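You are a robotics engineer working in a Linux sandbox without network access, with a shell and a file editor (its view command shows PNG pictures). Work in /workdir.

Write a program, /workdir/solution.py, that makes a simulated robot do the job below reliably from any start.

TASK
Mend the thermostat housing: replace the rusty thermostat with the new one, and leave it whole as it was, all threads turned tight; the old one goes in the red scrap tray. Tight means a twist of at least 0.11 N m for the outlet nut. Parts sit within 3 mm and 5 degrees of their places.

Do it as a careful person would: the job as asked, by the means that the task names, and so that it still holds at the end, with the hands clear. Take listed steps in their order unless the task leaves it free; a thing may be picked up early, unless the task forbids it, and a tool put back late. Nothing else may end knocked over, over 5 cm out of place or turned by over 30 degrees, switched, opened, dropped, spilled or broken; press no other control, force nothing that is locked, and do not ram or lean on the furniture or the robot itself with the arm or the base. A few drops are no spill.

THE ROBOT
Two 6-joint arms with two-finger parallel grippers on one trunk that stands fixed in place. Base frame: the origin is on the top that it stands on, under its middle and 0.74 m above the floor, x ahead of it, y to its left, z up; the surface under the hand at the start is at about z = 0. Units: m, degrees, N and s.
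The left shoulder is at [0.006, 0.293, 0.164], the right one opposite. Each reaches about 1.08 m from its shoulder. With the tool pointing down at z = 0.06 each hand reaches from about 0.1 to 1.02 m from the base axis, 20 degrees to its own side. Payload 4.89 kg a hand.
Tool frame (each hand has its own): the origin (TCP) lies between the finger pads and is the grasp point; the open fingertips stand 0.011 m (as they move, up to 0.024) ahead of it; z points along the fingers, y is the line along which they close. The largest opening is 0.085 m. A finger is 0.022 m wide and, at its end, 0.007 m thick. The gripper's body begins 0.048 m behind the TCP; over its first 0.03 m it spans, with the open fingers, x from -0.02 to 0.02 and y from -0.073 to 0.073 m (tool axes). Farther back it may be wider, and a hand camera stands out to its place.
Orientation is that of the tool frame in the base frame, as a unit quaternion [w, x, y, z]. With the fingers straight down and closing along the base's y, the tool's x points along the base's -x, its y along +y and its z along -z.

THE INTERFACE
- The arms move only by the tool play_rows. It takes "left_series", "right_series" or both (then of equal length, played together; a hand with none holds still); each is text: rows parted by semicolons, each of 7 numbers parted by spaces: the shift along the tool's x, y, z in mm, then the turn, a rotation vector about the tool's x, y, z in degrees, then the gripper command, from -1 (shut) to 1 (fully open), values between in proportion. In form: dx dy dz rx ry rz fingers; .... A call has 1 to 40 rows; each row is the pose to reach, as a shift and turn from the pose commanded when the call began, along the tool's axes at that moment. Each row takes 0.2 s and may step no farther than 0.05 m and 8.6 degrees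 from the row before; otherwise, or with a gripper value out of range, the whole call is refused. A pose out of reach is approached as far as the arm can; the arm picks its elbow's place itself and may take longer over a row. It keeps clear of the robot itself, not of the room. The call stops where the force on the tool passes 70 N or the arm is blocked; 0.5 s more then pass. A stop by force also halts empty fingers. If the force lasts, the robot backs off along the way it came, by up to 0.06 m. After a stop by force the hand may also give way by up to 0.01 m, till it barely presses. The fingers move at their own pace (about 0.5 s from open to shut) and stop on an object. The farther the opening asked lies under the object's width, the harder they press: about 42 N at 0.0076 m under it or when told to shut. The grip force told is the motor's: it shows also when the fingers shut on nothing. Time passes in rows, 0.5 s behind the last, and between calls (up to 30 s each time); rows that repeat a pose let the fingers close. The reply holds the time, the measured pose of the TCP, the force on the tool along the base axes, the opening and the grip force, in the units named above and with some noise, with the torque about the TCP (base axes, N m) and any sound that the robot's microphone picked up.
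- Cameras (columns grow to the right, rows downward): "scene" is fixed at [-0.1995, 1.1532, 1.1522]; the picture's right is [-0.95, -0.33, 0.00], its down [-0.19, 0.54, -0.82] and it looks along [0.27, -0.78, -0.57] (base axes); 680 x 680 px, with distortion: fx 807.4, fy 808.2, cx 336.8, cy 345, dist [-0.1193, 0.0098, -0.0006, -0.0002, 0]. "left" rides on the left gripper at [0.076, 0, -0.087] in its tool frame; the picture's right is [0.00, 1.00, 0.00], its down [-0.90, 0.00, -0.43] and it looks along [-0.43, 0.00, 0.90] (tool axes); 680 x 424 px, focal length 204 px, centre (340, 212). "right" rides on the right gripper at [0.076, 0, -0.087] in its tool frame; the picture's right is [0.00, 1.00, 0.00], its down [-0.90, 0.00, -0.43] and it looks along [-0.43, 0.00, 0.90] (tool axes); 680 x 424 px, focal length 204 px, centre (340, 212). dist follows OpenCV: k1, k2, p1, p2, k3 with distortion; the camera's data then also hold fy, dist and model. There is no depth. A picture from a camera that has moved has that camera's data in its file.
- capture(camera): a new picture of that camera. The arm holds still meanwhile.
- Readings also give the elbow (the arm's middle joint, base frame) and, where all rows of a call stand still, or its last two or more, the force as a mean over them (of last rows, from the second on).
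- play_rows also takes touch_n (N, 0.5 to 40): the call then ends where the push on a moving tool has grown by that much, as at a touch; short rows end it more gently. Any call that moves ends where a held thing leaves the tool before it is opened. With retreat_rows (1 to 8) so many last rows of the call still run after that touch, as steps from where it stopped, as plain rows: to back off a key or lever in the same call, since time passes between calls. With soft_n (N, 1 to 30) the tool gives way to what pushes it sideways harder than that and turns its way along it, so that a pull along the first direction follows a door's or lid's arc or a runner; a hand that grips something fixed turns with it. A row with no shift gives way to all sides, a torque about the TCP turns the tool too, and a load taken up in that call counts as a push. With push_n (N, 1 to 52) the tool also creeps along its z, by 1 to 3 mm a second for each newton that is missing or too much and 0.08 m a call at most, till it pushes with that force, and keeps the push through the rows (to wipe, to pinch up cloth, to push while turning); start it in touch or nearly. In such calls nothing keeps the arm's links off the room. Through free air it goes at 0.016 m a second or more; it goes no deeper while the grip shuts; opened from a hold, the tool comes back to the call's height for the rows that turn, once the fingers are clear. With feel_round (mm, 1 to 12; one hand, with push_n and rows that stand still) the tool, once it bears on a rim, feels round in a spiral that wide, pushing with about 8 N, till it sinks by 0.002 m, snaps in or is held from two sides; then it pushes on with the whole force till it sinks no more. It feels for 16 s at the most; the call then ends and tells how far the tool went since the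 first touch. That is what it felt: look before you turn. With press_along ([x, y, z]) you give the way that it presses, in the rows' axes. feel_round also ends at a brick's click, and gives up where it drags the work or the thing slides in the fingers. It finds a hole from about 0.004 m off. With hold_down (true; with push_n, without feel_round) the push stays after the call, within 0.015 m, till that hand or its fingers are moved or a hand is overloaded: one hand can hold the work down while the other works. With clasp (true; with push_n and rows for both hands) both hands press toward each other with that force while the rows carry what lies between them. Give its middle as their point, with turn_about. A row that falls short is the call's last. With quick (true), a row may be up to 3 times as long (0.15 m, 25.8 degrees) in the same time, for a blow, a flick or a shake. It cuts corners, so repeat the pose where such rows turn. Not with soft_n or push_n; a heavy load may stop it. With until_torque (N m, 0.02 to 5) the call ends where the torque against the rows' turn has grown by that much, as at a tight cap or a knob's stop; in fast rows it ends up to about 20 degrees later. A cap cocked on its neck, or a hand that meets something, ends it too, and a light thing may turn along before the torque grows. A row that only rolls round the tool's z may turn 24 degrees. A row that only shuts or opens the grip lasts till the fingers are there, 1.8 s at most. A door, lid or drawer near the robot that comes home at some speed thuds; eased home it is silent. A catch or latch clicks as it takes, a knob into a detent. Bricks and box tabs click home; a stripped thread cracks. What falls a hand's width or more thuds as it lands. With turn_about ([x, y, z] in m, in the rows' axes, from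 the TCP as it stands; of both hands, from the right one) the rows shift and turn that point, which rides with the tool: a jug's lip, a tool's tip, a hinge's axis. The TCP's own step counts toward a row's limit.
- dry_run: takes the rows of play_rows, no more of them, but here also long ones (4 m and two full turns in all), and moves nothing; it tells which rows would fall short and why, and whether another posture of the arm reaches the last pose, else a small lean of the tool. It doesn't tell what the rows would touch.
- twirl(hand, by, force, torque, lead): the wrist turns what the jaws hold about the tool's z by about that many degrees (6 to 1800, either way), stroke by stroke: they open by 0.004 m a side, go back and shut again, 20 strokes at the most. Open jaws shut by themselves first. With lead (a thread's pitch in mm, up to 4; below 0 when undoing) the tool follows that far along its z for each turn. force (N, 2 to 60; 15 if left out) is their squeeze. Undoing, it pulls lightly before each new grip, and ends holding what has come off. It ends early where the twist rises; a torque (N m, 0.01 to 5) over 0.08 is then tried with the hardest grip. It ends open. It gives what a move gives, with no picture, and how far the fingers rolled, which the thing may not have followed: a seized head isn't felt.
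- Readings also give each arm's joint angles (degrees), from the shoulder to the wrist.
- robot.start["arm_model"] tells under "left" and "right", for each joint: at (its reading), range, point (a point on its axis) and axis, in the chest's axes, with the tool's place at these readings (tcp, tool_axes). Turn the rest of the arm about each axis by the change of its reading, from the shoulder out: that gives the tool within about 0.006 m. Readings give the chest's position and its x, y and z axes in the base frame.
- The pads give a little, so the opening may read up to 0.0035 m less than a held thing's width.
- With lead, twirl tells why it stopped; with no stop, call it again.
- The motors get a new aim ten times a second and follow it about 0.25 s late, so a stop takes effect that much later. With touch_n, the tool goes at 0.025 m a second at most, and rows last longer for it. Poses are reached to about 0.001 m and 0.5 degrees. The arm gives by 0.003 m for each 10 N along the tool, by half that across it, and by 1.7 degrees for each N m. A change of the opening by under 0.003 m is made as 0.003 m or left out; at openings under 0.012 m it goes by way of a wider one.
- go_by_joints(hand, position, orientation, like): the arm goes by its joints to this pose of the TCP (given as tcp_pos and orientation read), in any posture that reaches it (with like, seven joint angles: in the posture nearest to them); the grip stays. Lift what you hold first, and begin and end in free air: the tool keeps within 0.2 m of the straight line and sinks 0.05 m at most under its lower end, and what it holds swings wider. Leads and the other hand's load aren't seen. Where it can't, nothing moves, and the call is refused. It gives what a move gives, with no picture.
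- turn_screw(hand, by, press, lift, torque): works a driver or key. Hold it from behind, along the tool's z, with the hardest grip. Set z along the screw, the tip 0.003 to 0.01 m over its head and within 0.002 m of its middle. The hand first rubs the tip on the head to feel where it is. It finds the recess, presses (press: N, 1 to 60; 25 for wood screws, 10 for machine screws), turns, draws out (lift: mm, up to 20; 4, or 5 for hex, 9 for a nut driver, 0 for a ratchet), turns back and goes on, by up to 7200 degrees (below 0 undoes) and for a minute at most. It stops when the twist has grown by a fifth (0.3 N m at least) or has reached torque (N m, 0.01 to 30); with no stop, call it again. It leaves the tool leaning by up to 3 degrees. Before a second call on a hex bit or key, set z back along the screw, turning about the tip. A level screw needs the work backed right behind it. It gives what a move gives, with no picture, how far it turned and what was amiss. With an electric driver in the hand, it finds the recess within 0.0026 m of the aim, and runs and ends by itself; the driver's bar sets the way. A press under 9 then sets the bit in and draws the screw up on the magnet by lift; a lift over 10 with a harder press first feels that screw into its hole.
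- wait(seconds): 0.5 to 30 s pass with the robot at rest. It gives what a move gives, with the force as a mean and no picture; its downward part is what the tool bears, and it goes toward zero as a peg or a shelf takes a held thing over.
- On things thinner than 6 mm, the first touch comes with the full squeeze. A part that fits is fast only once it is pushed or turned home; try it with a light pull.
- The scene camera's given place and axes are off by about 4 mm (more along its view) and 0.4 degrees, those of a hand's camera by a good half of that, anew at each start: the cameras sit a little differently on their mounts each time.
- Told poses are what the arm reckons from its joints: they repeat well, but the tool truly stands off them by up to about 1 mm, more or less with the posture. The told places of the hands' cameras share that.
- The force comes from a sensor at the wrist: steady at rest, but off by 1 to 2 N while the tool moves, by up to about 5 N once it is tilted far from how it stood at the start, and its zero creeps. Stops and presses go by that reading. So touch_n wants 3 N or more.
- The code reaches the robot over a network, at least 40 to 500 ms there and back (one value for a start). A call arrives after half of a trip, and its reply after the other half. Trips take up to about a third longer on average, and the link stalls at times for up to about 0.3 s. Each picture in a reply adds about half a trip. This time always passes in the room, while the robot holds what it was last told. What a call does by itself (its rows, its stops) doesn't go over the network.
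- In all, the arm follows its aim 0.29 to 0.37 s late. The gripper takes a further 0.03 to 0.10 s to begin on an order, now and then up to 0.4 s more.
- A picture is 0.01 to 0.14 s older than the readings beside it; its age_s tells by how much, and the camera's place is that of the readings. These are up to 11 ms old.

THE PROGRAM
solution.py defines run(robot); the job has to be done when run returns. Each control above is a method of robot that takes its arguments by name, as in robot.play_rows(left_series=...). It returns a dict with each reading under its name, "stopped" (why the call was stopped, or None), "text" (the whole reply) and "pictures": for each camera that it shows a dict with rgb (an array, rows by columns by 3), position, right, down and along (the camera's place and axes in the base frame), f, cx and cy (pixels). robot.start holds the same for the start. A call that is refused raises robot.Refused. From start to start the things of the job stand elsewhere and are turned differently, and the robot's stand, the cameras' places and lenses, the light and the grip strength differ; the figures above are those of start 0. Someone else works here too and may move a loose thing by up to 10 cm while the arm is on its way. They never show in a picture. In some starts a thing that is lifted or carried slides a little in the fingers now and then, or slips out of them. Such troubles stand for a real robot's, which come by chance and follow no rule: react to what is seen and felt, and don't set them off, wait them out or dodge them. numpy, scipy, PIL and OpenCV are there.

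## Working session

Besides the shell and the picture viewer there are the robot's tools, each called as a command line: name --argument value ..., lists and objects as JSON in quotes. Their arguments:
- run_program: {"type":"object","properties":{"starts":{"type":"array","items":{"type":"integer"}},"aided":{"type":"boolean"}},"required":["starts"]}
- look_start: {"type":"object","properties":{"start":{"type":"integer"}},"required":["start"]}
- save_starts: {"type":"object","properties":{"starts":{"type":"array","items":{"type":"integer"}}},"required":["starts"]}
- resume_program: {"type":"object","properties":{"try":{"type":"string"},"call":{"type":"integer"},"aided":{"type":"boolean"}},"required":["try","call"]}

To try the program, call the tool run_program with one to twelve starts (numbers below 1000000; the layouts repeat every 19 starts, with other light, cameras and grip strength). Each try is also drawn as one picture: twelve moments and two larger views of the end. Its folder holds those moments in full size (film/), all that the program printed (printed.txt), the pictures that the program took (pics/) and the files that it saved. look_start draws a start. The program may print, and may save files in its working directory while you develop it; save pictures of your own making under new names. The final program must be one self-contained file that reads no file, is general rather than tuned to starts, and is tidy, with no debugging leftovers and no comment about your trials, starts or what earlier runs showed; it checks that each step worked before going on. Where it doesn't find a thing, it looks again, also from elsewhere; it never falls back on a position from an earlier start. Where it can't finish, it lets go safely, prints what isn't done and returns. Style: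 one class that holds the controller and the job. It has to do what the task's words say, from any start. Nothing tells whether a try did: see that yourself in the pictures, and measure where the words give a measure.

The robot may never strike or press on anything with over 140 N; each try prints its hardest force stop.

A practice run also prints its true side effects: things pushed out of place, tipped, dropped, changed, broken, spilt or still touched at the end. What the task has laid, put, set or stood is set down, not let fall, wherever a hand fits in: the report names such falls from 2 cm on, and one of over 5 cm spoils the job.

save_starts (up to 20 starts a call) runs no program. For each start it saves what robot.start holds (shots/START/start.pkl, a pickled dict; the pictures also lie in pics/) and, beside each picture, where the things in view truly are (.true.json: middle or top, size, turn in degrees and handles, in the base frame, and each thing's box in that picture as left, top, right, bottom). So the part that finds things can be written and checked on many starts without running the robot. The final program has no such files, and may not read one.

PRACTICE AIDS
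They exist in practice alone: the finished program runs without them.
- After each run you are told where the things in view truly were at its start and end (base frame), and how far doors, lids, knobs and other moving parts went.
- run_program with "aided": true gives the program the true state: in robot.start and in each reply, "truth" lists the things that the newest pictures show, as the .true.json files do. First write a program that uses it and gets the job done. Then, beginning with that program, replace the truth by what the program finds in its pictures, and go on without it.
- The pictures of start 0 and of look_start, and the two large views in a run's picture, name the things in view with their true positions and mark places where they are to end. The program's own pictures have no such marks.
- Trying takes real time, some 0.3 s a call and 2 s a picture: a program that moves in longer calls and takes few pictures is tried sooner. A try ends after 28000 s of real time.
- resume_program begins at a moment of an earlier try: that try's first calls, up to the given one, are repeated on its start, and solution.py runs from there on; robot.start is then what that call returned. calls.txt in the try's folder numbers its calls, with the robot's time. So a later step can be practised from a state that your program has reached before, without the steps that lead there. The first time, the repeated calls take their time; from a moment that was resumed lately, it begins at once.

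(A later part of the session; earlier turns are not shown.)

run_program --starts '[39,40,42,43,44,45,46,47,48]' --aided true

```text
start 39: the program ran to its end; ended at 1488 s after 720 calls; force stops 0; side effects: none; picture: runs/023_start39/film.png
truly, at the start (base frame, m): new thermostat middle [0.208, 0.24, 0.026], turned -78.0 degrees; outlet gasket middle [0.335, 0.12, 0.077], turned -90.0 degrees; water outlet middle [0.346, 0.12, 0.109], turned -90.0 degrees; outlet nut middle [0.386, 0.12, 0.086], turned -90.0 degrees; outlet nut middle [0.306, 0.173, 0.086], turned -90.0 degrees; outlet nut middle [0.306, 0.067, 0.086], turned -90.0 degrees; red scrap tray top [0.351, -0.182, 0.004], turned -125.0 degrees; leaflet middle [0.613, 0.229, 0.133], turned -93.0 degrees; thermostat stand middle [0.28, 0.37, 0.017], turned -90.0 degrees; red scrap tray middle [0.351, -0.182, 0.014], turned -125.0 degrees
truly, at the end (base frame, m): new thermostat middle [0.329, 0.121, 0.063], turned -89.0 degrees; outlet gasket middle [0.336, 0.119, 0.076], turned -90.0 degrees; water outlet middle [0.346, 0.119, 0.109], turned -90.0 degrees; outlet nut middle [0.386, 0.12, 0.086], turned -74.0 degrees; outlet nut middle [0.306, 0.173, 0.086], turned -78.0 degrees; outlet nut middle [0.306, 0.067, 0.086], turned -10.0 degrees; rusty thermostat middle [0.351, -0.182, 0.03], turned -90.0 degrees; red scrap tray top [0.351, -0.182, 0.004], turned -125.0 degrees; leaflet middle [0.613, 0.229, 0.133], turned -93.0 degrees; thermostat stand middle [0.28, 0.37, 0.017], turned -90.0 degrees; red scrap tray middle [0.351, -0.182, 0.014], turned -125.0 degrees
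The job is done.

start 40: the program ran to its end; ended at 1559 s after 776 calls; force stops 0; side effects: none; picture: runs/023_start40/film.png
truly, at the start (base frame, m): new thermostat middle [0.405, 0.146, 0.026], turned 59.0 degrees; outlet gasket middle [0.285, 0.12, 0.077], turned -90.0 degrees; water outlet middle [0.296, 0.12, 0.109], turned -90.0 degrees; outlet nut middle [0.336, 0.12, 0.086], turned -90.0 degrees; outlet nut middle [0.256, 0.173, 0.086], turned -90.0 degrees; outlet nut middle [0.256, 0.067, 0.086], turned -90.0 degrees; red scrap tray top [0.372, -0.151, 0.004], turned -127.0 degrees; red scrap tray middle [0.372, -0.151, 0.014], turned -127.0 degrees; leaflet middle [0.577, 0.143, 0.133], turned -90.0 degrees
truly, at the end (base frame, m): new thermostat middle [0.279, 0.12, 0.063], turned -88.0 degrees; outlet gasket middle [0.285, 0.12, 0.076], turned -90.0 degrees; water outlet middle [0.296, 0.119, 0.109], turned -90.0 degrees; outlet nut middle [0.336, 0.12, 0.086], turned -78.0 degrees; outlet nut middle [0.256, 0.173, 0.086], turned -79.0 degrees; outlet nut middle [0.256, 0.067, 0.086], turned 50.0 degrees; rusty thermostat middle [0.372, -0.152, 0.03], turned -90.0 degrees; red scrap tray top [0.372, -0.151, 0.004], turned -127.0 degrees; leaflet middle [0.577, 0.143, 0.133], turned -90.0 degrees; thermostat stand middle [0.23, 0.37, 0.017], turned -90.0 degrees; red scrap tray middle [0.372, -0.151, 0.014], turned -127.0 degrees
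Trouble: the new thermostat slipped out of the fingers
The job is done.

start 42: the program ran to its end; ended at 1602 s after 792 calls; force stops 0; side effects: none; picture: runs/023_start42/film.png
truly, at the start (base frame, m): new thermostat middle [0.272, 0.281, 0.026], turned 27.0 degrees; outlet gasket middle [0.235, 0.07, 0.077], turned -90.0 degrees; water outlet middle [0.246, 0.07, 0.109], turned -90.0 degrees; outlet nut middle [0.286, 0.07, 0.086], turned -90.0 degrees; outlet nut middle [0.206, 0.017, 0.086], turned -90.0 degrees; red scrap tray top [0.198, -0.184, 0.004], turned -101.0 degrees; label feeder middle [0.979, -0.23, 0.038], turned 90.0 degrees; order label middle [1.005, -0.23, 0.075], turned 90.0 degrees
truly, at the end (base frame, m): new thermostat middle [0.231, 0.069, 0.063], turned -90.0 degrees; outlet gasket middle [0.235, 0.07, 0.077], turned -90.0 degrees; water outlet middle [0.246, 0.07, 0.109], turned -90.0 degrees; outlet nut middle [0.286, 0.07, 0.086], turned 47.0 degrees; outlet nut middle [0.206, 0.123, 0.086], turned -78.0 degrees; outlet nut middle [0.206, 0.017, 0.086], turned -7.0 degrees; rusty thermostat middle [0.198, -0.184, 0.03], turned -90.0 degrees; red scrap tray top [0.198, -0.184, 0.004], turned -101.0 degrees; leaflet middle [0.459, 0.148, 0.133], turned -82.0 degrees; thermostat stand middle [0.18, 0.32, 0.017], turned -90.0 degrees; red scrap tray middle [0.198, -0.184, 0.014], turned -101.0 degrees
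The job is done.

start 43: the program ran to its end; ended at 1540 s after 727 calls; force stops 0; side effects: none; picture: runs/023_start43/film.png
truly, at the start (base frame, m): new thermostat middle [0.199, 0.055, 0.026], turned -74.0 degrees; outlet gasket middle [0.335, 0.07, 0.077], turned -90.0 degrees; water outlet middle [0.346, 0.07, 0.109], turned -90.0 degrees; outlet nut middle [0.386, 0.07, 0.086], turned -90.0 degrees; outlet nut middle [0.306, 0.123, 0.086], turned -90.0 degrees; outlet nut middle [0.306, 0.017, 0.086], turned -90.0 degrees; red scrap tray top [0.381, -0.221, 0.004], turned -76.0 degrees; leaflet middle [0.558, 0.128, 0.133], turned -103.0 degrees; red scrap tray middle [0.381, -0.221, 0.014], turned -76.0 degrees; thermostat stand middle [0.28, 0.32, 0.017], turned -90.0 degrees; air flow sensor middle [0.29, -0.39, 0.013], turned 1.0 degrees
truly, at the end (base frame, m): new thermostat middle [0.331, 0.07, 0.063], turned -90.0 degrees; outlet gasket middle [0.336, 0.07, 0.076], turned -90.0 degrees; water outlet middle [0.346, 0.07, 0.109], turned -90.0 degrees; outlet nut middle [0.386, 0.07, 0.086], turned -12.0 degrees; outlet nut middle [0.306, 0.123, 0.086], turned -138.0 degrees; outlet nut middle [0.306, 0.017, 0.086], turned -9.0 degrees; rusty thermostat middle [0.381, -0.22, 0.03], turned -90.0 degrees; red scrap tray top [0.381, -0.221, 0.004], turned -76.0 degrees; leaflet middle [0.558, 0.128, 0.133], turned -103.0 degrees; thermostat stand middle [0.28, 0.32, 0.017], turned -90.0 degrees; red scrap tray middle [0.381, -0.221, 0.014], turned -76.0 degrees
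The job is done.

start 44: the program ran to its end; ended at 1645 s after 808 calls; force stops 0; side effects: none; picture: runs/023_start44/film.png
truly, at the start (base frame, m): new thermostat middle [0.086, 0.156, 0.026], turned -41.0 degrees; outlet gasket middle [0.285, 0.12, 0.077], turned -90.0 degrees; water outlet middle [0.296, 0.12, 0.109], turned -90.0 degrees; outlet nut middle [0.336, 0.12, 0.086], turned -90.0 degrees; outlet nut middle [0.256, 0.173, 0.086], turned -90.0 degrees; outlet nut middle [0.256, 0.067, 0.086], turned -90.0 degrees; red scrap tray top [0.29, -0.105, 0.004], turned -109.0 degrees; leaflet middle [0.524, 0.202, 0.133], turned -75.0 degrees
truly, at the end (base frame, m): new thermostat middle [0.28, 0.12, 0.063], turned -90.0 degrees; outlet gasket middle [0.284, 0.12, 0.077], turned -90.0 degrees; water outlet middle [0.296, 0.12, 0.109], turned -90.0 degrees; outlet nut middle [0.336, 0.12, 0.086], turned -58.0 degrees; outlet nut middle [0.256, 0.173, 0.086], turned -63.0 degrees; outlet nut middle [0.256, 0.067, 0.086], turned 10.0 degrees; rusty thermostat middle [0.29, -0.105, 0.03], turned -90.0 degrees; red scrap tray top [0.29, -0.105, 0.004], turned -109.0 degrees; leaflet middle [0.524, 0.202, 0.133], turned -75.0 degrees; red scrap tray middle [0.29, -0.105, 0.014], turned -109.0 degrees; thermostat stand middle [0.23, 0.37, 0.017], turned -90.0 degrees
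The job is done.

start 45: the program ran to its end; ended at 1603 s after 775 calls; force stops 0; side effects: none; picture: runs/023_start45/film.png
truly, at the start (base frame, m): new thermostat middle [0.382, 0.218, 0.026], turned -111.0 degrees; outlet gasket middle [0.335, -0.03, 0.077], turned -90.0 degrees; water outlet middle [0.346, -0.03, 0.109], turned -90.0 degrees; outlet nut middle [0.386, -0.03, 0.086], turned -90.0 degrees; outlet nut middle [0.306, 0.023, 0.086], turned -90.0 degrees; outlet nut middle [0.306, -0.083, 0.086], turned -90.0 degrees; red scrap tray top [0.31, -0.337, 0.004], turned -73.0 degrees; leaflet middle [0.531, -0.004, 0.133], turned -89.0 degrees; red scrap tray middle [0.31, -0.337, 0.014], turned -73.0 degrees
truly, at the end (base frame, m): new thermostat middle [0.33, -0.03, 0.063], turned -90.0 degrees; outlet gasket middle [0.335, -0.031, 0.076], turned -90.0 degrees; water outlet middle [0.346, -0.031, 0.109], turned -90.0 degrees; outlet nut middle [0.386, -0.03, 0.086], turned 44.0 degrees; outlet nut middle [0.306, 0.023, 0.086], turned -81.0 degrees; outlet nut middle [0.306, -0.083, 0.086], turned -10.0 degrees; rusty thermostat middle [0.31, -0.336, 0.03], turned -90.0 degrees; red scrap tray top [0.31, -0.337, 0.004], turned -73.0 degrees; leaflet middle [0.531, -0.004, 0.133], turned -89.0 degrees; thermostat stand middle [0.28, 0.22, 0.017], turned -90.0 degrees; red scrap tray middle [0.31, -0.337, 0.014], turned -73.0 degrees
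The job is done.

start 46: the program ran to its end; ended at 1772 s after 904 calls; force stops 0; side effects: none; picture: runs/023_start46/film.png
truly, at the start (base frame, m): new thermostat middle [0.223, 0.143, 0.026], turned 82.0 degrees; outlet gasket middle [0.335, 0.07, 0.077], turned -90.0 degrees; water outlet middle [0.346, 0.07, 0.109], turned -90.0 degrees; outlet nut middle [0.386, 0.07, 0.086], turned -90.0 degrees; outlet nut middle [0.306, 0.123, 0.086], turned -90.0 degrees; outlet nut middle [0.306, 0.017, 0.086], turned -90.0 degrees; red scrap tray top [0.32, -0.21, 0.004], turned -118.0 degrees; leaflet middle [0.558, 0.04, 0.133], turned -96.0 degrees; red scrap tray middle [0.32, -0.21, 0.014], turned -118.0 degrees
truly, at the end (base frame, m): new thermostat middle [0.331, 0.07, 0.063], turned 91.0 degrees; outlet gasket middle [0.335, 0.07, 0.077], turned -90.0 degrees; water outlet middle [0.346, 0.07, 0.109], turned -90.0 degrees; outlet nut middle [0.386, 0.07, 0.086], turned 110.0 degrees; outlet nut middle [0.306, 0.123, 0.086], turned -74.0 degrees; outlet nut middle [0.306, 0.017, 0.086], turned -7.0 degrees; rusty thermostat middle [0.319, -0.209, 0.03], turned -90.0 degrees; red scrap tray top [0.32, -0.21, 0.004], turned -118.0 degrees; leaflet middle [0.558, 0.04, 0.133], turned -96.0 degrees; thermostat stand middle [0.28, 0.32, 0.017], turned -90.0 degrees; red scrap tray middle [0.32, -0.21, 0.014], turned -118.0 degrees
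Trouble: the far nut slipped out of the fingers
The job is done.

start 47: the program ran to its end; ended at 1661 s after 713 calls; force stops 0; side effects: none; picture: runs/023_start47/film.png
truly, at the start (base frame, m): new thermostat middle [0.159, 0.111, 0.026], turned -55.0 degrees; outlet gasket middle [0.335, 0.02, 0.077], turned -90.0 degrees; water outlet middle [0.346, 0.02, 0.109], turned -90.0 degrees; outlet nut middle [0.386, 0.02, 0.086], turned -90.0 degrees; outlet nut middle [0.306, 0.073, 0.086], turned -90.0 degrees; outlet nut middle [0.306, -0.033, 0.086], turned -90.0 degrees; red scrap tray top [0.204, -0.12, 0.004], turned -90.0 degrees; leaflet middle [0.577, -0.045, 0.133], turned -77.0 degrees
truly, at the end (base frame, m): new thermostat middle [0.331, 0.02, 0.063], turned -90.0 degrees; outlet gasket middle [0.336, 0.02, 0.077], turned -90.0 degrees; water outlet middle [0.346, 0.02, 0.109], turned -90.0 degrees; outlet nut middle [0.386, 0.02, 0.086], turned -11.0 degrees; outlet nut middle [0.306, 0.073, 0.086], turned -79.0 degrees; outlet nut middle [0.306, -0.033, 0.086], turned -8.0 degrees; rusty thermostat middle [0.204, -0.12, 0.03], turned -90.0 degrees; red scrap tray top [0.204, -0.12, 0.004], turned -90.0 degrees; leaflet middle [0.577, -0.045, 0.133], turned -77.0 degrees; red scrap tray middle [0.204, -0.12, 0.014], turned -90.0 degrees; thermostat stand middle [0.28, 0.27, 0.017], turned -90.0 degrees
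The job is done.

start 48: the program ran to its end; ended at 1669 s after 725 calls; force stops 0; side effects: none; picture: runs/023_start48/film.png
truly, at the start (base frame, m): new thermostat middle [0.296, 0.202, 0.026], turned 2.0 degrees; outlet gasket middle [0.335, 0.07, 0.077], turned -90.0 degrees; water outlet middle [0.346, 0.07, 0.109], turned -90.0 degrees; outlet nut middle [0.386, 0.07, 0.086], turned -90.0 degrees; outlet nut middle [0.306, 0.123, 0.086], turned -90.0 degrees; outlet nut middle [0.306, 0.017, 0.086], turned -90.0 degrees; red scrap tray top [0.234, -0.123, 0.004], turned -62.0 degrees; leaflet middle [0.58, 0.084, 0.133], turned -96.0 degrees
truly, at the end (base frame, m): new thermostat middle [0.331, 0.07, 0.063], turned -90.0 degrees; outlet gasket middle [0.336, 0.07, 0.076], turned -90.0 degrees; water outlet middle [0.346, 0.07, 0.109], turned -90.0 degrees; outlet nut middle [0.386, 0.07, 0.086], turned -78.0 degrees; outlet nut middle [0.306, 0.123, 0.086], turned -77.0 degrees; outlet nut middle [0.306, 0.017, 0.086], turned 49.0 degrees; rusty thermostat middle [0.235, -0.123, 0.03], turned -90.0 degrees; red scrap tray top [0.234, -0.123, 0.004], turned -62.0 degrees; leaflet middle [0.58, 0.084, 0.133], turned -96.0 degrees; red scrap tray middle [0.234, -0.123, 0.014], turned -62.0 degrees; thermostat stand middle [0.28, 0.32, 0.017], turned -90.0 degrees
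The job is done.
```

```bash
cd /workdir; for r in 023_start44 023_start45; do awk '/> tighten/{on=1;print;n=0} on&&/touch_n/{on=0; for(i=(n>24?n-24:0);i<n;i++) print a[i]} on&&/Mz/{a[n++]=$0}' runs/$r/log.txt | sed -E 's/ +/ /g; s/F \[.*\] Mz/Mz/' | awk '/tighten/{print ""; print; next} {sub(/\[/,"",$7); printf "%s:%s/%s ", ($7==""?$8:$7), $(NF-3), $(NF-1)}'; echo; grep -A14 "> unscrew" runs/$r/log.txt | head -16 | cut -c1-150; done
```

```text
 > tighten left nut t 1099.7
-80.3:0.0/0.0132 -85.6:0.01/0.0132 -90.6:0.01/0.0132 -95.7:0.02/0.0132 -100.8:0.01/0.0132 -105.7:0.01/0.0132 -105.7:-0.01/0.0232 -105.7:0.0/0.0232 -45.5:0.0/0.0232 -45.5:-0.01/0.0132 -50.8:-0.02/0.0132 -55.5:0.0/0.0132 -60.8:-0.01/0.0132 -65.7:0.01/0.0132 -70.8:0.01/0.0132 ]:0.02/0.0127 ]:0.02/0.0132 ]:0.14/0.0132 ]:0.09/0.0132 ]:0.2/0.0132 ]:0.21/0.0132 ]:0.2/0.0136 ]:0.26/0.0136 ]:-0.01/0.0237 
 > tighten far nut t 1313.2
-30.:-0.02/0.0127 -35.2:0.0/0.0127 -40.:0.0/0.0127 -40.:-0.02/0.0232 -40.:-0.01/0.0232 19.8:-0.02/0.0232 19.8:-0.02/0.0127 15.1:0.0/0.0127 10.1:0.0/0.0127 4.9:0.0/0.0127 -0.:-0.02/0.0127 -5.3:-0.03/0.0127 -10.:0.01/0.0127 -15.1:0.05/0.0127 -17.4:0.09/0.0132 -19.9:0.14/0.0132 -22.3:0.12/0.0132 -24.6:0.12/0.0132 -27.1:0.19/0.0132 -29.5:0.18/0.0132 -32.2:0.22/0.0136 -34.7:0.17/0.0136 -37.1:0.17/0.014 -37.7:-0.01/0.0228 
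 > tighten right nut t 1570.0
55.5:-0.01/0.0132 50.8:0.0/0.0132 45.5:0.0/0.0132 40.7:-0.01/0.0132 35.6:-0.03/0.0132 30.9:-0.01/0.0132 25.8:-0.01/0.0132 25.8:-0.01/0.0232 25.8:-0.01/0.0232 85.6:-0.01/0.0232 ]:0.0/0.0132 ]:0.0/0.0132 ]:0.0/0.0132 70.5:0.0/0.0132 65.7:-0.01/0.0132 60.5:-0.01/0.0132 55.5:-0.03/0.0132 50.9:0.01/0.0132 46.:0.12/0.0132 43.4:0.17/0.0132 40.9:0.14/0.0132 38.4:0.18/0.0132 36.1:0.25/0.0136 35.5:-0.02/0.0237 
  > unscrew left nut t 76.2
   > fly [  0.2479   0.1917   0.13   -65.7431   0.    ] 0.0230 t 76.2
    . 80.8 16 [0.2475 0.1909 0.1817] [-65.5   0.1] F [-0.7, -1.1, 0.1] Mz 0.0 w 0.0232 0.0 
    . 82.1 3 [0.2483 0.1911 0.13  ] [-66.  -0.] F [-0.6, -0.3, 0.6] Mz 0.01 w 0.0232 0.1 
   . 83.3 2 [0.2556 0.173  0.1298] [-66.   -0.1] F [-0.8, -0.1, 0.5] Mz -0.01 w 0.0232 0.1 
   . 85.8 9 [0.2558 0.1728 0.1075] [-66.  -0.] F [-0.7, 0.1, 1.3] Mz 0.01 w 0.0232 0.1 touch_n 
   . 87.3 3 [0.2562 0.1735 0.1075] [-59.7  -0. ] F [-0.6, -0.1, 0.3] Mz 0.02 w 0.0232 0.1 
   . 88.7 2 [0.2559 0.1733 0.1074] [-59.7  -0. ] F [-2.8, -0.4, 1.7] Mz 0.02 w 0.0127 34.6 
   grip_flats left nut 65.7459 -38 = 5.7459
   . 91.5 6 [0.2559 0.1733 0.1075] [-35.7  -0. ] F [-0.3, -0.1, 0.0] Mz 0.01 w 0.0127 35.0 
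   . 101.1 40 [0.256  0.1733 0.1104] [-35.7   0. ] F [-1.2, -0.1, 3.1] Mz 0.0 w 0.0132 19.2 
   . 109.9 40 [0.2561 0.1735 0.1096] [-35.6   0.1] F [-0.3, 0.1, 0.4] Mz 0.01 w 0.0132 18.7 
   . 118.7 40 [0.2558 0.1733 0.1106] [-35.6   0.3] F [0.2, -0.1, 0.7] Mz -0.02 w 0.0127 19.0 
   . 127.4 40 [0.2561 0.1732 0.1115] [-35.6   0.1] F [0.0, 0.0, 1.4] Mz -0.02 w 0.0127 18.6 
   . 136.2 40 [0.2558 0.1732 0.1126] [-35.6   0.1] F [0.2, -0.5, 0.3] Mz -0.01 w 0.0148 20.9 
--

 > tighten left nut t 987.9
]:0.0/0.0231 ]:-0.01/0.0128 ]:0.0/0.0128 ]:0.02/0.0128 ]:0.01/0.0128 ]:0.02/0.0128 ]:0.01/0.0128 -75.2:0.01/0.0128 -80.5:0.0/0.0128 -85.4:0.04/0.0128 -90.6:0.05/0.0132 -95.3:0.09/0.0132 -97.9:0.1/0.0132 -100.4:0.13/0.0132 -102.7:0.12/0.0132 -105.1:0.13/0.0132 -105.6:-0.01/0.0231 -105.6:-0.01/0.0231 -45.5:-0.01/0.0231 -45.3:0.06/0.0132 -49.9:0.18/0.0132 -52.6:0.19/0.0132 -55.:0.31/0.0132 -55.5:-0.01/0.0231 
 > tighten far nut t 1261.1
0.1081]:-0.01/0.0231 0.1082]:-0.01/0.0128 0.1082]:-0.01/0.0128 0.1082]:-0.01/0.0128 0.1082]:0.0/0.0128 0.1081]:-0.01/0.0128 0.1081]:0.0/0.0128 0.1081]:0.01/0.0128 0.1081]:0.0/0.0128 0.1081]:0.0/0.0128 0.1081]:0.02/0.0128 0.1081]:0.06/0.0128 0.1081]:0.04/0.0132 0.108:0.09/0.0132 0.108:0.11/0.0132 0.108:0.14/0.0132 0.1082]:-0.01/0.0231 0.1082]:0.0/0.0231 0.108:-0.01/0.0231 0.1082]:0.05/0.0132 0.1082]:0.16/0.0132 0.1082]:0.21/0.0132 0.1082]:0.27/0.0132 0.1082]:0.0/0.0231 
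 > tighten right nut t 1487.0
0.1082]:-0.02/0.0231 0.1083]:-0.01/0.0231 0.1076]:-0.01/0.0231 0.1077]:-0.01/0.0128 0.1077]:-0.01/0.0128 0.1077]:-0.01/0.0128 0.1077]:-0.01/0.0128 0.1077]:0.0/0.0128 0.1077]:-0.01/0.0128 0.1076]:-0.02/0.0128 0.1076]:-0.01/0.0128 0.1076]:-0.01/0.0128 0.1076]:0.0/0.0128 0.1076]:0.03/0.0128 0.1076]:0.03/0.0132 0.1076]:0.12/0.0132 0.1075]:0.0/0.0231 0.1075]:-0.01/0.0231 0.1078]:-0.03/0.0231 0.1079]:0.04/0.0132 0.1079]:0.18/0.0132 0.1079]:0.21/0.0132 0.1079]:0.26/0.0132 0.1079]:-0.01/0.0231 
  > unscrew left nut t 76.6
   > fly [  0.2974   0.0413   0.13   -65.5032   0.    ] 0.0230 t 76.6
    . 81.2 15 [0.2975 0.041  0.13  ] [-65.3  -0.1] F [0.7, 0.7, 0.3] Mz 0.0 w 0.0231 0.1 
   . 82.3 2 [0.3058 0.0228 0.1295] [-65.3  -0.1] F [0.3, 1.0, 0.3] Mz 0.0 w 0.0231 0.0 
   . 84.9 9 [0.3057 0.0231 0.1075] [-65.3  -0.1] F [0.2, 0.3, 1.0] Mz 0.0 w 0.0231 0.2 touch_n 
   . 86.3 3 [0.3057 0.0231 0.1074] [-60.1  -0.1] F [-0.1, 0.3, 0.6] Mz 0.0 w 0.0231 0.1 
   . 87.7 2 [0.3059 0.0232 0.1075] [-60.1  -0.1] F [0.0, 0.3, 1.0] Mz 0.02 w 0.0128 44.0 
   grip_flats left nut 65.5749 -38 = 5.5749
   . 89.7 6 [0.3059 0.0231 0.1076] [-35.4  -0. ] F [0.3, -0.4, 1.4] Mz -0.02 w 0.0128 43.9 
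   . 98.5 40 [0.3061 0.023  0.1088] [-35.4   0.1] F [0.5, 0.9, 0.3] Mz -0.02 w 0.0132 22.8 
   . 107.2 40 [0.306  0.0231 0.1098] [-35.3   0.4] F [0.1, 1.0, 0.3] Mz 0.01 w 0.0132 22.7 
   . 116.0 40 [0.3059 0.0228 0.1104] [-35.6   0.1] F [0.1, 0.4, 0.9] Mz -0.01 w 0.0132 22.5 
   . 124.8 40 [0.3063 0.0231 0.1114] [-35.5   0.1] F [1.2, 1.3, 0.2] Mz -0.01 w 0.0128 22.8 
   . 133.6 40 [0.3062 0.0231 0.1118] [-35.7   0.3] F [1.1, 0.8, -0.2] Mz 0.0 w 0.0132 23.0 
   . 142.4 40 [0.3058 0.0231 0.1128] [-35.6   0.1] F [0.4, 0.5, 0.7] Mz 0.0 w 0.0128 22.4 
--
```

run_program --starts '[49,50,51,52,53,54,55,56]' --aided true

```text
start 49: the program ran to its end; ended at 1705 s after 850 calls; force stops 0; side effects: none; picture: runs/024_start49/film.png
truly, at the start (base frame, m): new thermostat middle [0.103, 0.198, 0.026], turned 1.0 degrees; outlet gasket middle [0.285, -0.03, 0.077], turned -90.0 degrees; water outlet middle [0.296, -0.03, 0.109], turned -90.0 degrees; outlet nut middle [0.336, -0.03, 0.086], turned -90.0 degrees; outlet nut middle [0.256, 0.023, 0.086], turned -90.0 degrees; outlet nut middle [0.256, -0.083, 0.086], turned -90.0 degrees; red scrap tray top [0.21, -0.336, 0.004], turned -70.0 degrees; leaflet middle [0.557, -0.062, 0.133], turned -93.0 degrees
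truly, at the end (base frame, m): new thermostat middle [0.28, -0.031, 0.063], turned -90.0 degrees; outlet gasket middle [0.286, -0.031, 0.077], turned -90.0 degrees; water outlet middle [0.296, -0.031, 0.109], turned -90.0 degrees; outlet nut middle [0.336, -0.03, 0.086], turned -9.0 degrees; outlet nut middle [0.256, 0.023, 0.086], turned -73.0 degrees; outlet nut middle [0.256, -0.083, 0.086], turned 53.0 degrees; rusty thermostat middle [0.21, -0.336, 0.03], turned -90.0 degrees; red scrap tray top [0.21, -0.336, 0.004], turned -70.0 degrees; leaflet middle [0.557, -0.062, 0.133], turned -93.0 degrees; thermostat stand middle [0.23, 0.22, 0.017], turned -90.0 degrees; red scrap tray middle [0.21, -0.336, 0.014], turned -70.0 degrees
Trouble: the right nut slipped out of the fingers
The job is done.

start 50: the program ran to its end; ended at 1630 s after 747 calls; force stops 0; side effects: none; picture: runs/024_start50/film.png
truly, at the start (base frame, m): new thermostat middle [0.309, 0.041, 0.026], turned 9.0 degrees; outlet gasket middle [0.235, -0.08, 0.077], turned -90.0 degrees; water outlet middle [0.246, -0.08, 0.109], turned -90.0 degrees; outlet nut middle [0.286, -0.08, 0.086], turned -90.0 degrees; outlet nut middle [0.206, -0.027, 0.086], turned -90.0 degrees; outlet nut middle [0.206, -0.133, 0.086], turned -90.0 degrees; red scrap tray top [0.249, -0.293, 0.004], turned -57.0 degrees; leaflet middle [0.48, -0.097, 0.133], turned -89.0 degrees; leaflet middle [0.776, 0.0, 0.133], turned 90.0 degrees
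truly, at the end (base frame, m): new thermostat middle [0.23, -0.081, 0.063], turned -90.0 degrees; outlet gasket middle [0.235, -0.081, 0.076], turned -90.0 degrees; water outlet middle [0.246, -0.081, 0.109], turned -90.0 degrees; outlet nut middle [0.286, -0.08, 0.086], turned -14.0 degrees; outlet nut middle [0.206, -0.027, 0.086], turned -81.0 degrees; outlet nut middle [0.206, -0.133, 0.086], turned -9.0 degrees; rusty thermostat middle [0.249, -0.294, 0.03], turned -90.0 degrees; red scrap tray top [0.249, -0.293, 0.004], turned -57.0 degrees; leaflet middle [0.48, -0.097, 0.133], turned -89.0 degrees; red scrap tray middle [0.249, -0.293, 0.014], turned -57.0 degrees; thermostat stand middle [0.18, 0.17, 0.017], turned -90.0 degrees
The job is done.

start 51: the program ran to its end; ended at 1668 s after 745 calls; force stops 0; side effects: none; picture: runs/024_start51/film.png
truly, at the start (base frame, m): new thermostat middle [0.139, 0.221, 0.026], turned 166.0 degrees; outlet gasket middle [0.335, 0.07, 0.077], turned -90.0 degrees; water outlet middle [0.346, 0.07, 0.109], turned -90.0 degrees; outlet nut middle [0.386, 0.07, 0.086], turned -90.0 degrees; outlet nut middle [0.306, 0.123, 0.086], turned -90.0 degrees; outlet nut middle [0.306, 0.017, 0.086], turned -90.0 degrees; red scrap tray top [0.352, -0.203, 0.004], turned -71.0 degrees; leaflet middle [0.575, -0.058, 0.133], turned -95.0 degrees; thermostat stand middle [0.28, 0.32, 0.017], turned -90.0 degrees; red scrap tray middle [0.352, -0.203, 0.014], turned -71.0 degrees
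truly, at the end (base frame, m): new thermostat middle [0.33, 0.07, 0.063], turned -90.0 degrees; outlet gasket middle [0.335, 0.07, 0.077], turned -90.0 degrees; water outlet middle [0.346, 0.07, 0.109], turned -90.0 degrees; outlet nut middle [0.386, 0.07, 0.086], turned -67.0 degrees; outlet nut middle [0.306, 0.123, 0.086], turned -73.0 degrees; outlet nut middle [0.306, 0.017, 0.086], turned -4.0 degrees; rusty thermostat middle [0.352, -0.203, 0.03], turned -90.0 degrees; red scrap tray top [0.352, -0.203, 0.004], turned -71.0 degrees; leaflet middle [0.575, -0.058, 0.133], turned -95.0 degrees; thermostat stand middle [0.28, 0.32, 0.017], turned -90.0 degrees; red scrap tray middle [0.352, -0.203, 0.014], turned -71.0 degrees
The job is done.

start 52: the program ran to its end; ended at 929 s after 389 calls; force stops 0; side effects: none; picture: runs/024_start52/film.png
truly, at the start (base frame, m): new thermostat middle [0.169, 0.004, 0.026], turned 36.0 degrees; outlet gasket middle [0.335, 0.07, 0.077], turned -90.0 degrees; water outlet middle [0.346, 0.07, 0.109], turned -90.0 degrees; outlet nut middle [0.386, 0.07, 0.086], turned -90.0 degrees; outlet nut middle [0.306, 0.123, 0.086], turned -90.0 degrees; red scrap tray top [0.22, -0.157, 0.004], turned -70.0 degrees; leaflet middle [0.542, 0.165, 0.133], turned -86.0 degrees
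truly, at the end (base frame, m): new thermostat middle [0.169, 0.004, 0.026], turned 36.0 degrees; outlet gasket middle [0.352, -0.044, 0.034], turned -106.0 degrees; water outlet middle [0.371, -0.068, 0.052], turned -105.0 degrees; outlet nut middle [0.411, -0.136, 0.006], turned -90.0 degrees; outlet nut middle [0.189, 0.136, 0.006], turned -1.0 degrees; outlet nut middle [0.237, 0.008, 0.006], turned -120.0 degrees; rusty thermostat middle [0.33, 0.07, 0.063], turned -90.0 degrees; red scrap tray top [0.22, -0.157, 0.004], turned -70.0 degrees; leaflet middle [0.542, 0.165, 0.133], turned -86.0 degrees; thermostat stand middle [0.28, 0.32, 0.017], turned -90.0 degrees; red scrap tray middle [0.22, -0.157, 0.014], turned -70.0 degrees
Trouble: the outlet slipped out of the fingers
Trouble: the fingers missed the outlet
Trouble: the fingers missed the outlet
Trouble: the fingers missed the outlet
Trouble: the fingers missed the outlet
Not done: take off the outlet; take off the gasket; put the rusty thermostat in the scrap tray; fit the new thermostat; lay the left nut ready; lay the far nut ready; lay the right nut ready; put the gasket and the outlet back; screw the left nut on tight; screw the far nut on tight; screw the right nut on tight

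start 53: the program ran to its end; ended at 1710 s after 833 calls; force stops 0; side effects: none; picture: runs/024_start53/film.png
truly, at the start (base frame, m): new thermostat middle [0.347, 0.136, 0.026], turned 154.0 degrees; outlet gasket middle [0.285, 0.02, 0.077], turned -90.0 degrees; water outlet middle [0.296, 0.02, 0.109], turned -90.0 degrees; outlet nut middle [0.336, 0.02, 0.086], turned -90.0 degrees; outlet nut middle [0.256, 0.073, 0.086], turned -90.0 degrees; outlet nut middle [0.256, -0.033, 0.086], turned -90.0 degrees; red scrap tray top [0.127, -0.114, 0.004], turned -109.0 degrees; leaflet middle [0.523, -0.001, 0.133], turned -94.0 degrees
truly, at the end (base frame, m): new thermostat middle [0.28, 0.019, 0.063], turned 90.0 degrees; outlet gasket middle [0.285, 0.02, 0.077], turned -90.0 degrees; water outlet middle [0.296, 0.02, 0.109], turned -90.0 degrees; outlet nut middle [0.336, 0.02, 0.086], turned -16.0 degrees; outlet nut middle [0.256, 0.073, 0.086], turned -77.0 degrees; outlet nut middle [0.256, -0.033, 0.086], turned -9.0 degrees; rusty thermostat middle [0.126, -0.115, 0.03], turned -90.0 degrees; red scrap tray top [0.127, -0.114, 0.004], turned -109.0 degrees; leaflet middle [0.523, -0.001, 0.133], turned -94.0 degrees; red scrap tray middle [0.127, -0.114, 0.014], turned -109.0 degrees; thermostat stand middle [0.23, 0.27, 0.017], turned -90.0 degrees
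Trouble: the fingers missed the far nut
The job is done.

start 54: the program ran to its end; ended at 1492 s after 741 calls; force stops 0; side effects: none; picture: runs/024_start54/film.png
truly, at the start (base frame, m): new thermostat middle [0.438, -0.003, 0.026], turned 60.0 degrees; outlet gasket middle [0.335, 0.07, 0.077], turned -90.0 degrees; water outlet middle [0.346, 0.07, 0.109], turned -90.0 degrees; outlet nut middle [0.386, 0.07, 0.086], turned -90.0 degrees; outlet nut middle [0.306, 0.123, 0.086], turned -90.0 degrees; outlet nut middle [0.306, 0.017, 0.086], turned -90.0 degrees; red scrap tray top [0.147, 0.045, 0.004], turned 74.0 degrees; leaflet middle [0.616, 0.019, 0.133], turned -91.0 degrees
truly, at the end (base frame, m): new thermostat middle [0.33, 0.07, 0.063], turned 90.0 degrees; outlet gasket middle [0.336, 0.07, 0.076], turned -90.0 degrees; water outlet middle [0.346, 0.069, 0.109], turned -90.0 degrees; outlet nut middle [0.386, 0.07, 0.086], turned -76.0 degrees; outlet nut middle [0.306, 0.123, 0.086], turned -77.0 degrees; outlet nut middle [0.306, 0.017, 0.086], turned 48.0 degrees; rusty thermostat middle [0.147, 0.044, 0.03], turned -135.0 degrees; red scrap tray top [0.147, 0.045, 0.004], turned 74.0 degrees; leaflet middle [0.616, 0.019, 0.133], turned -91.0 degrees; red scrap tray middle [0.147, 0.045, 0.014], turned 74.0 degrees; thermostat stand middle [0.28, 0.32, 0.017], turned -90.0 degrees
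The job is done.

start 55: the program ran to its end; ended at 1733 s after 798 calls; force stops 0; side effects: none; picture: runs/024_start55/film.png
truly, at the start (base frame, m): new thermostat middle [0.375, 0.231, 0.026], turned -36.0 degrees; outlet gasket middle [0.335, 0.07, 0.077], turned -90.0 degrees; water outlet middle [0.346, 0.07, 0.109], turned -90.0 degrees; outlet nut middle [0.386, 0.07, 0.086], turned -90.0 degrees; outlet nut middle [0.306, 0.123, 0.086], turned -90.0 degrees; outlet nut middle [0.306, 0.017, 0.086], turned -90.0 degrees; leaflet middle [0.602, 0.032, 0.133], turned -85.0 degrees
truly, at the end (base frame, m): new thermostat middle [0.331, 0.069, 0.063], turned -90.0 degrees; outlet gasket middle [0.335, 0.069, 0.077], turned -90.0 degrees; water outlet middle [0.346, 0.07, 0.109], turned -90.0 degrees; outlet nut middle [0.386, 0.07, 0.086], turned -56.0 degrees; outlet nut middle [0.306, 0.123, 0.086], turned -61.0 degrees; outlet nut middle [0.306, 0.017, 0.086], turned 69.0 degrees; rusty thermostat middle [0.149, -0.14, 0.03], turned -90.0 degrees; red scrap tray top [0.149, -0.14, 0.004], turned -123.0 degrees; leaflet middle [0.602, 0.032, 0.133], turned -85.0 degrees; thermostat stand middle [0.28, 0.32, 0.017], turned -90.0 degrees; red scrap tray middle [0.149, -0.14, 0.014], turned -123.0 degrees
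The job is done.

start 56: the program ran to its end; ended at 1704 s after 763 calls; force stops 0; side effects: none; picture: runs/024_start56/film.png
truly, at the start (base frame, m): new thermostat middle [0.145, 0.145, 0.026], turned -100.0 degrees; outlet gasket middle [0.285, 0.12, 0.077], turned -90.0 degrees; water outlet middle [0.296, 0.12, 0.109], turned -90.0 degrees; outlet nut middle [0.336, 0.12, 0.086], turned -90.0 degrees; outlet nut middle [0.256, 0.173, 0.086], turned -90.0 degrees; outlet nut middle [0.256, 0.067, 0.086], turned -90.0 degrees; leaflet middle [0.466, 0.229, 0.133], turned -89.0 degrees
truly, at the end (base frame, m): new thermostat middle [0.281, 0.12, 0.063], turned -90.0 degrees; outlet gasket middle [0.286, 0.12, 0.077], turned -90.0 degrees; water outlet middle [0.296, 0.12, 0.109], turned -90.0 degrees; outlet nut middle [0.336, 0.12, 0.086], turned -15.0 degrees; outlet nut middle [0.256, 0.173, 0.086], turned -79.0 degrees; outlet nut middle [0.256, 0.067, 0.086], turned -8.0 degrees; rusty thermostat middle [0.154, -0.126, 0.03], turned -90.0 degrees; red scrap tray top [0.154, -0.126, 0.004], turned -80.0 degrees; leaflet middle [0.466, 0.229, 0.133], turned -89.0 degrees; thermostat stand middle [0.23, 0.37, 0.017], turned -90.0 degrees; red scrap tray middle [0.154, -0.126, 0.014], turned -80.0 degrees
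The job is done.
```

```bash
cd /workdir; grep -n -B16 -A3 "PRINT Trouble: the outlet slipped" runs/024_start52/log.txt | cut -c1-230; awk '/outlet slipped/{on=1} on' runs/024_start52/log.txt | grep -v "> fly" | grep -A9 "recognise" | cut -c1-200 | head -60; grep END runs/024_start52/log.txt; grep "shot" runs/024_start52/log.txt | tail -32 | head -12
```

```text
197-    . 513.6 19 [0.6904 0.1201 0.3798] [-89.8  -0.3] F [0.0, -0.2, 0.2] Mz 0.01 w 0.0847 0.0 
198-   shot 22 leaflet [0.542, 0.165, 0.133] -86.0 0
199-   > fly [  0.45   0.32   0.35   0.   -25.5 ] 0.0850 t 513.6
200-    . 519.4 19 [0.45   0.32   0.3504] [  0.4 -25.5] F [-0.4, -0.8, -0.5] Mz -0.08 w 0.0847 0.1 
201-   shot 23 thermostat stand [0.28, 0.32, 0.017] -90.0 0
202-  > pick_up outlet t 519.4
203-   choose_grasp outlet = [-45.   0.] pen0.00 w0.034 rel0
204-   > fly [  0.3301   0.0702   0.1746 -44.8698   0.    ] 0.0600 t 519.4
205-    . 524.5 12 [0.3295 0.0703 0.2332] [-45.    0.1] F [0.7, 0.4, 0.7] Mz 0.0 w 0.06 0.1 
206-    . 526.0 3 [0.3298 0.0701 0.1746] [-45.    0.1] F [0.0, 0.3, 0.5] Mz 0.01 w 0.06 0.1 
207-   . 530.4 17 [0.3297 0.0701 0.1347] [-45.    0.1] F [0.0, 0.2, 0.3] Mz 0.0 w 0.06 0.0 touch_n 
208-   . 532.6 2 [0.3295 0.07   0.1346] [-45.   0.] F [0.8, 0.5, 0.4] Mz -0.01 w 0.0334 25.9 
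209-   . 536.6 15 [0.3298 0.0705 0.1706] [-45.   0.] F [0.1, 0.3, -3.0] Mz -0.01 w 0.0334 25.5 touch_n 
210-  free_spot = [  0.3958  -0.2639   0.0637 -30.       0.    ]
211-  > fly [  0.3958  -0.2639   0.1187 -30.       0.    ] 0.0000 t 536.6
212-   . 540.5 23 [ 0.3615 -0.0909  0.1664] [-37.8  -0.5] F [0.2, 0.1, -0.2] Mz 0.0 w 0.0 18.7 STOP stopped in row 11 (left hand): the held thing left the tool; the commanded pose is now the measured one
213:  PRINT Trouble: the outlet slipped out of the fingers
214-  > free_hand t 540.5
215-   . 543.8 2 [ 0.3614 -0.091   0.1663] [-37.8  -0.4] F [0.6, 0.7, 0.3] Mz 0.01 w 0.008 0.0 
216-  > survey t 543.8
     recognise outlet (view,view,view) [ 0.3614 -0.0904  0.    ] = None
    > survey t 583.0
      . 592.4 28 [ 0.4305 -0.1802  0.3505] [ -0.2 -25.5] F [-1.0, -0.4, -0.7] Mz -0.06 w 0.0847 0.1 
     shot 31 outlet nut [0.411, -0.136, 0.006] -90.0 0
      . 596.5 11 [0.5899 0.0599 0.3606] [ -0.1 -25.5] F [-1.2, -0.9, -0.9] Mz -0.08 w 0.0847 0.1 
     shot 32 leaflet [0.542, 0.165, 0.133] -86.0 0
      . 602.3 19 [0.6902 0.1195 0.3797] [-90.    0.2] F [0.0, -0.2, 0.2] Mz 0.0 w 0.0847 0.0 
     shot 33 leaflet [0.542, 0.165, 0.133] -86.0 0
      . 608.1 19 [0.4503 0.3198 0.3504] [ -0.2 -25.4] F [-0.8, -1.1, -0.6] Mz -0.09 w 0.0847 0.0 
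     shot 34 thermostat stand [0.28, 0.32, 0.017] -90.0 0
--
     recognise outlet (view,view,view) [ 0.328 -0.092  0.   ] = None
    > inspect outlet [0.5 0.  0. ] t 628.8
      . 633.6 4 [ 0.3277 -0.092   0.2333] [-140.1    0.1] F [0.2, 0.2, 0.0] Mz -0.02 w 0.0847 0.1 
      . 636.1 8 [0.4999 0.0002 0.2337] [-140.1   -0.1] F [0.0, 0.2, 0.2] Mz -0.02 w 0.0847 0.0 
     shot 38 water outlet [0.371, -0.068, 0.052] -105.0 42
      . 639.3 4 [0.4998 0.0001 0.2979] [-140.1   -0.1] F [0.1, 0.2, 0.0] Mz -0.02 w 0.0847 0.1 
      . 644.3 20 [0.4761 0.0239 0.2983] [-45.  25.] F [0.5, 0.9, 0.4] Mz -0.07 w 0.0847 0.1 
      . 646.3 5 [0.4757 0.0245 0.1967] [-45.  25.] F [0.7, 1.0, 1.2] Mz -0.06 w 0.0847 0.0 
     shot 39 water outlet [0.371, -0.068, 0.052] -105.0 42
      . 652.4 19 [ 0.4778 -0.0265  0.1968] [50. 25.] F [0.1, 1.3, 1.2] Mz -0.04 w 0.0847 0.0 
--
     recognise outlet (view,view,view) [0.5 0.  0. ] = None
    > inspect outlet [0.572 0.032 0.   ] t 653.9
    > inspect outlet [0.5   0.164 0.   ] t 653.9
      . 658.7 4 [ 0.4785 -0.026   0.2588] [50. 25.] F [0.2, 1.1, 0.5] Mz -0.05 w 0.0847 0.0 
      . 661.1 7 [0.4779 0.1378 0.2588] [50. 25.] F [0.3, 0.4, 1.1] Mz 0.01 w 0.0847 0.0 
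      . 662.7 3 [0.4778 0.138  0.2122] [50. 25.] F [0.7, 0.8, 1.6] Mz 0.0 w 0.0847 0.0 
     shot 41 leaflet [0.542, 0.165, 0.133] -86.0 0
      . 665.6 3 [0.478  0.1381 0.2494] [50. 25.] F [0.3, 0.8, 1.0] Mz -0.03 w 0.0847 0.0 
      . 670.6 20 [0.5001 0.1634 0.249 ] [-44.8  -0. ] F [0.3, 0.7, 0.6] Mz -0.01 w 0.0847 0.1 
     shot 42 leaflet [0.542, 0.165, 0.133] -86.0 0
--
     recognise outlet (view,view,view) [0.5   0.164 0.   ] = None
    > inspect outlet [0.3301 0.0702 0.068 ] t 679.6
      . 685.2 8 [0.3301 0.0708 0.2496] [-139.9   -0.1] F [0.9, 0.5, 0.6] Mz -0.01 w 0.0847 0.0 
      . 686.6 2 [0.33   0.071  0.2277] [-139.9   -0.1] F [0.5, 0.2, 1.0] Mz -0.01 w 0.0847 0.1 
     shot 44 rusty thermostat [0.33, 0.07, 0.063] -90.0 0
      . 692.8 19 [0.3303 0.0704 0.2276] [-45.   0.] F [0.5, 0.3, 0.6] Mz -0.02 w 0.0847 0.0 
     shot 45 rusty thermostat [0.33, 0.07, 0.063] -90.0 0
      . 699.1 19 [0.3302 0.0702 0.2276] [49.7 -0.1] F [0.0, 0.0, 0.8] Mz -0.01 w 0.0847 0.1 
     shot 46 rusty thermostat [0.33, 0.07, 0.063] -90.0 0
     refine outlet (view,view,view) <[0.3295 0.0718 0.068 ] y0.0 t0.0> True = (0.5832,<[0.3304 0.0702 0.0559] y-0.0 t0.6>)
--
     recognise outlet (view,view,view) [0.3301 0.0702 0.068 ] = <[0.3304 0.0702 0.0559] y-0.0 t0.6>
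   > pick_up outlet t 699.1
    choose_grasp outlet = [-45.   0.] pen0.00 w0.034 rel0
     . 710.4 19 [0.3299 0.0703 0.1631] [-45.2  -0.1] F [0.3, 0.2, 0.9] Mz -0.01 w 0.06 0.1 
    . 714.7 17 [0.3299 0.0703 0.1226] [-45.   -0.1] F [0.1, 0.1, 0.8] Mz -0.02 w 0.06 0.2 touch_n 
    . 716.5 2 [0.3299 0.0703 0.1228] [-45.   -0.1] F [0.0, 0.1, 0.8] Mz -0.01 w 0.0 19.8 
  PRINT Trouble: the fingers missed the outlet
  > free_hand t 716.5
   . 720.0 2 [0.3299 0.0703 0.1227] [-45.   -0.1] F [0.2, 0.0, 0.9] Mz -0.01 w 0.008 0.0 
   . 724.3 17 [0.3301 0.0706 0.1624] [-45.   -0.1] F [0.3, 0.4, -0.3] Mz -0.02 w 0.008 0.0 touch_n 
--
     recognise outlet (view,view,view) [0.3301 0.0702 0.068 ] = <[0.3303 0.07   0.0558] y0.1 t0.8>
   > pick_up outlet t 763.2
    choose_grasp outlet = [45.  0.] pen0.00 w0.034 rel0
     . 774.5 19 [0.3302 0.0703 0.1949] [-47.4  -0.1] F [0.3, -0.1, 1.0] Mz -0.01 w 0.06 0.0 
     . 779.3 19 [0.3297 0.0712 0.1623] [44.9  0.1] F [0.3, 0.1, 0.8] Mz -0.01 w 0.06 0.0 
 END new thermostat [-0.1611 -0.0662  0.026 ] 36.0 0
 END outlet gasket [ 0.0219 -0.1142  0.034 ] -106.0 42
 END water outlet [ 0.0409 -0.1382  0.052 ] -105.0 42
 END outlet nut [ 0.0809 -0.2062  0.006 ] -90.0 0
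 END outlet nut [-0.1411  0.0658  0.006 ] -1.0 0
 END outlet nut [-0.0931 -0.0622  0.006 ] -120.0 0
 END rusty thermostat [-0.0001 -0.0002  0.063 ] -90.0 0
 END {'name': 'red scrap tray', 'top': [0.22, -0.157, 0.004], 'size': [0.13, 0.09], 'yaw': -70.0}
 END leaflet [0.2119 0.0948 0.133 ] -86.0 0
 END thermostat stand [-0.0501  0.2498  0.017 ] -90.0 0
 END red scrap tray [-0.1101 -0.2272  0.014 ] -70.0 0
     shot 37 water outlet [0.371, -0.068, 0.052] -105.0 42
     shot 38 water outlet [0.371, -0.068, 0.052] -105.0 42
     shot 39 water outlet [0.371, -0.068, 0.052] -105.0 42
     shot 40 water outlet [0.371, -0.068, 0.052] -105.0 42
     shot 41 leaflet [0.542, 0.165, 0.133] -86.0 0
     shot 42 leaflet [0.542, 0.165, 0.133] -86.0 0
     shot 43 leaflet [0.542, 0.165, 0.133] -86.0 0
     shot 44 rusty thermostat [0.33, 0.07, 0.063] -90.0 0
     shot 45 rusty thermostat [0.33, 0.07, 0.063] -90.0 0
     shot 46 rusty thermostat [0.33, 0.07, 0.063] -90.0 0
   shot 47 thermostat stand [0.28, 0.32, 0.017] -90.0 0
   shot 48 leaflet [0.542, 0.165, 0.133] -86.0 0
```

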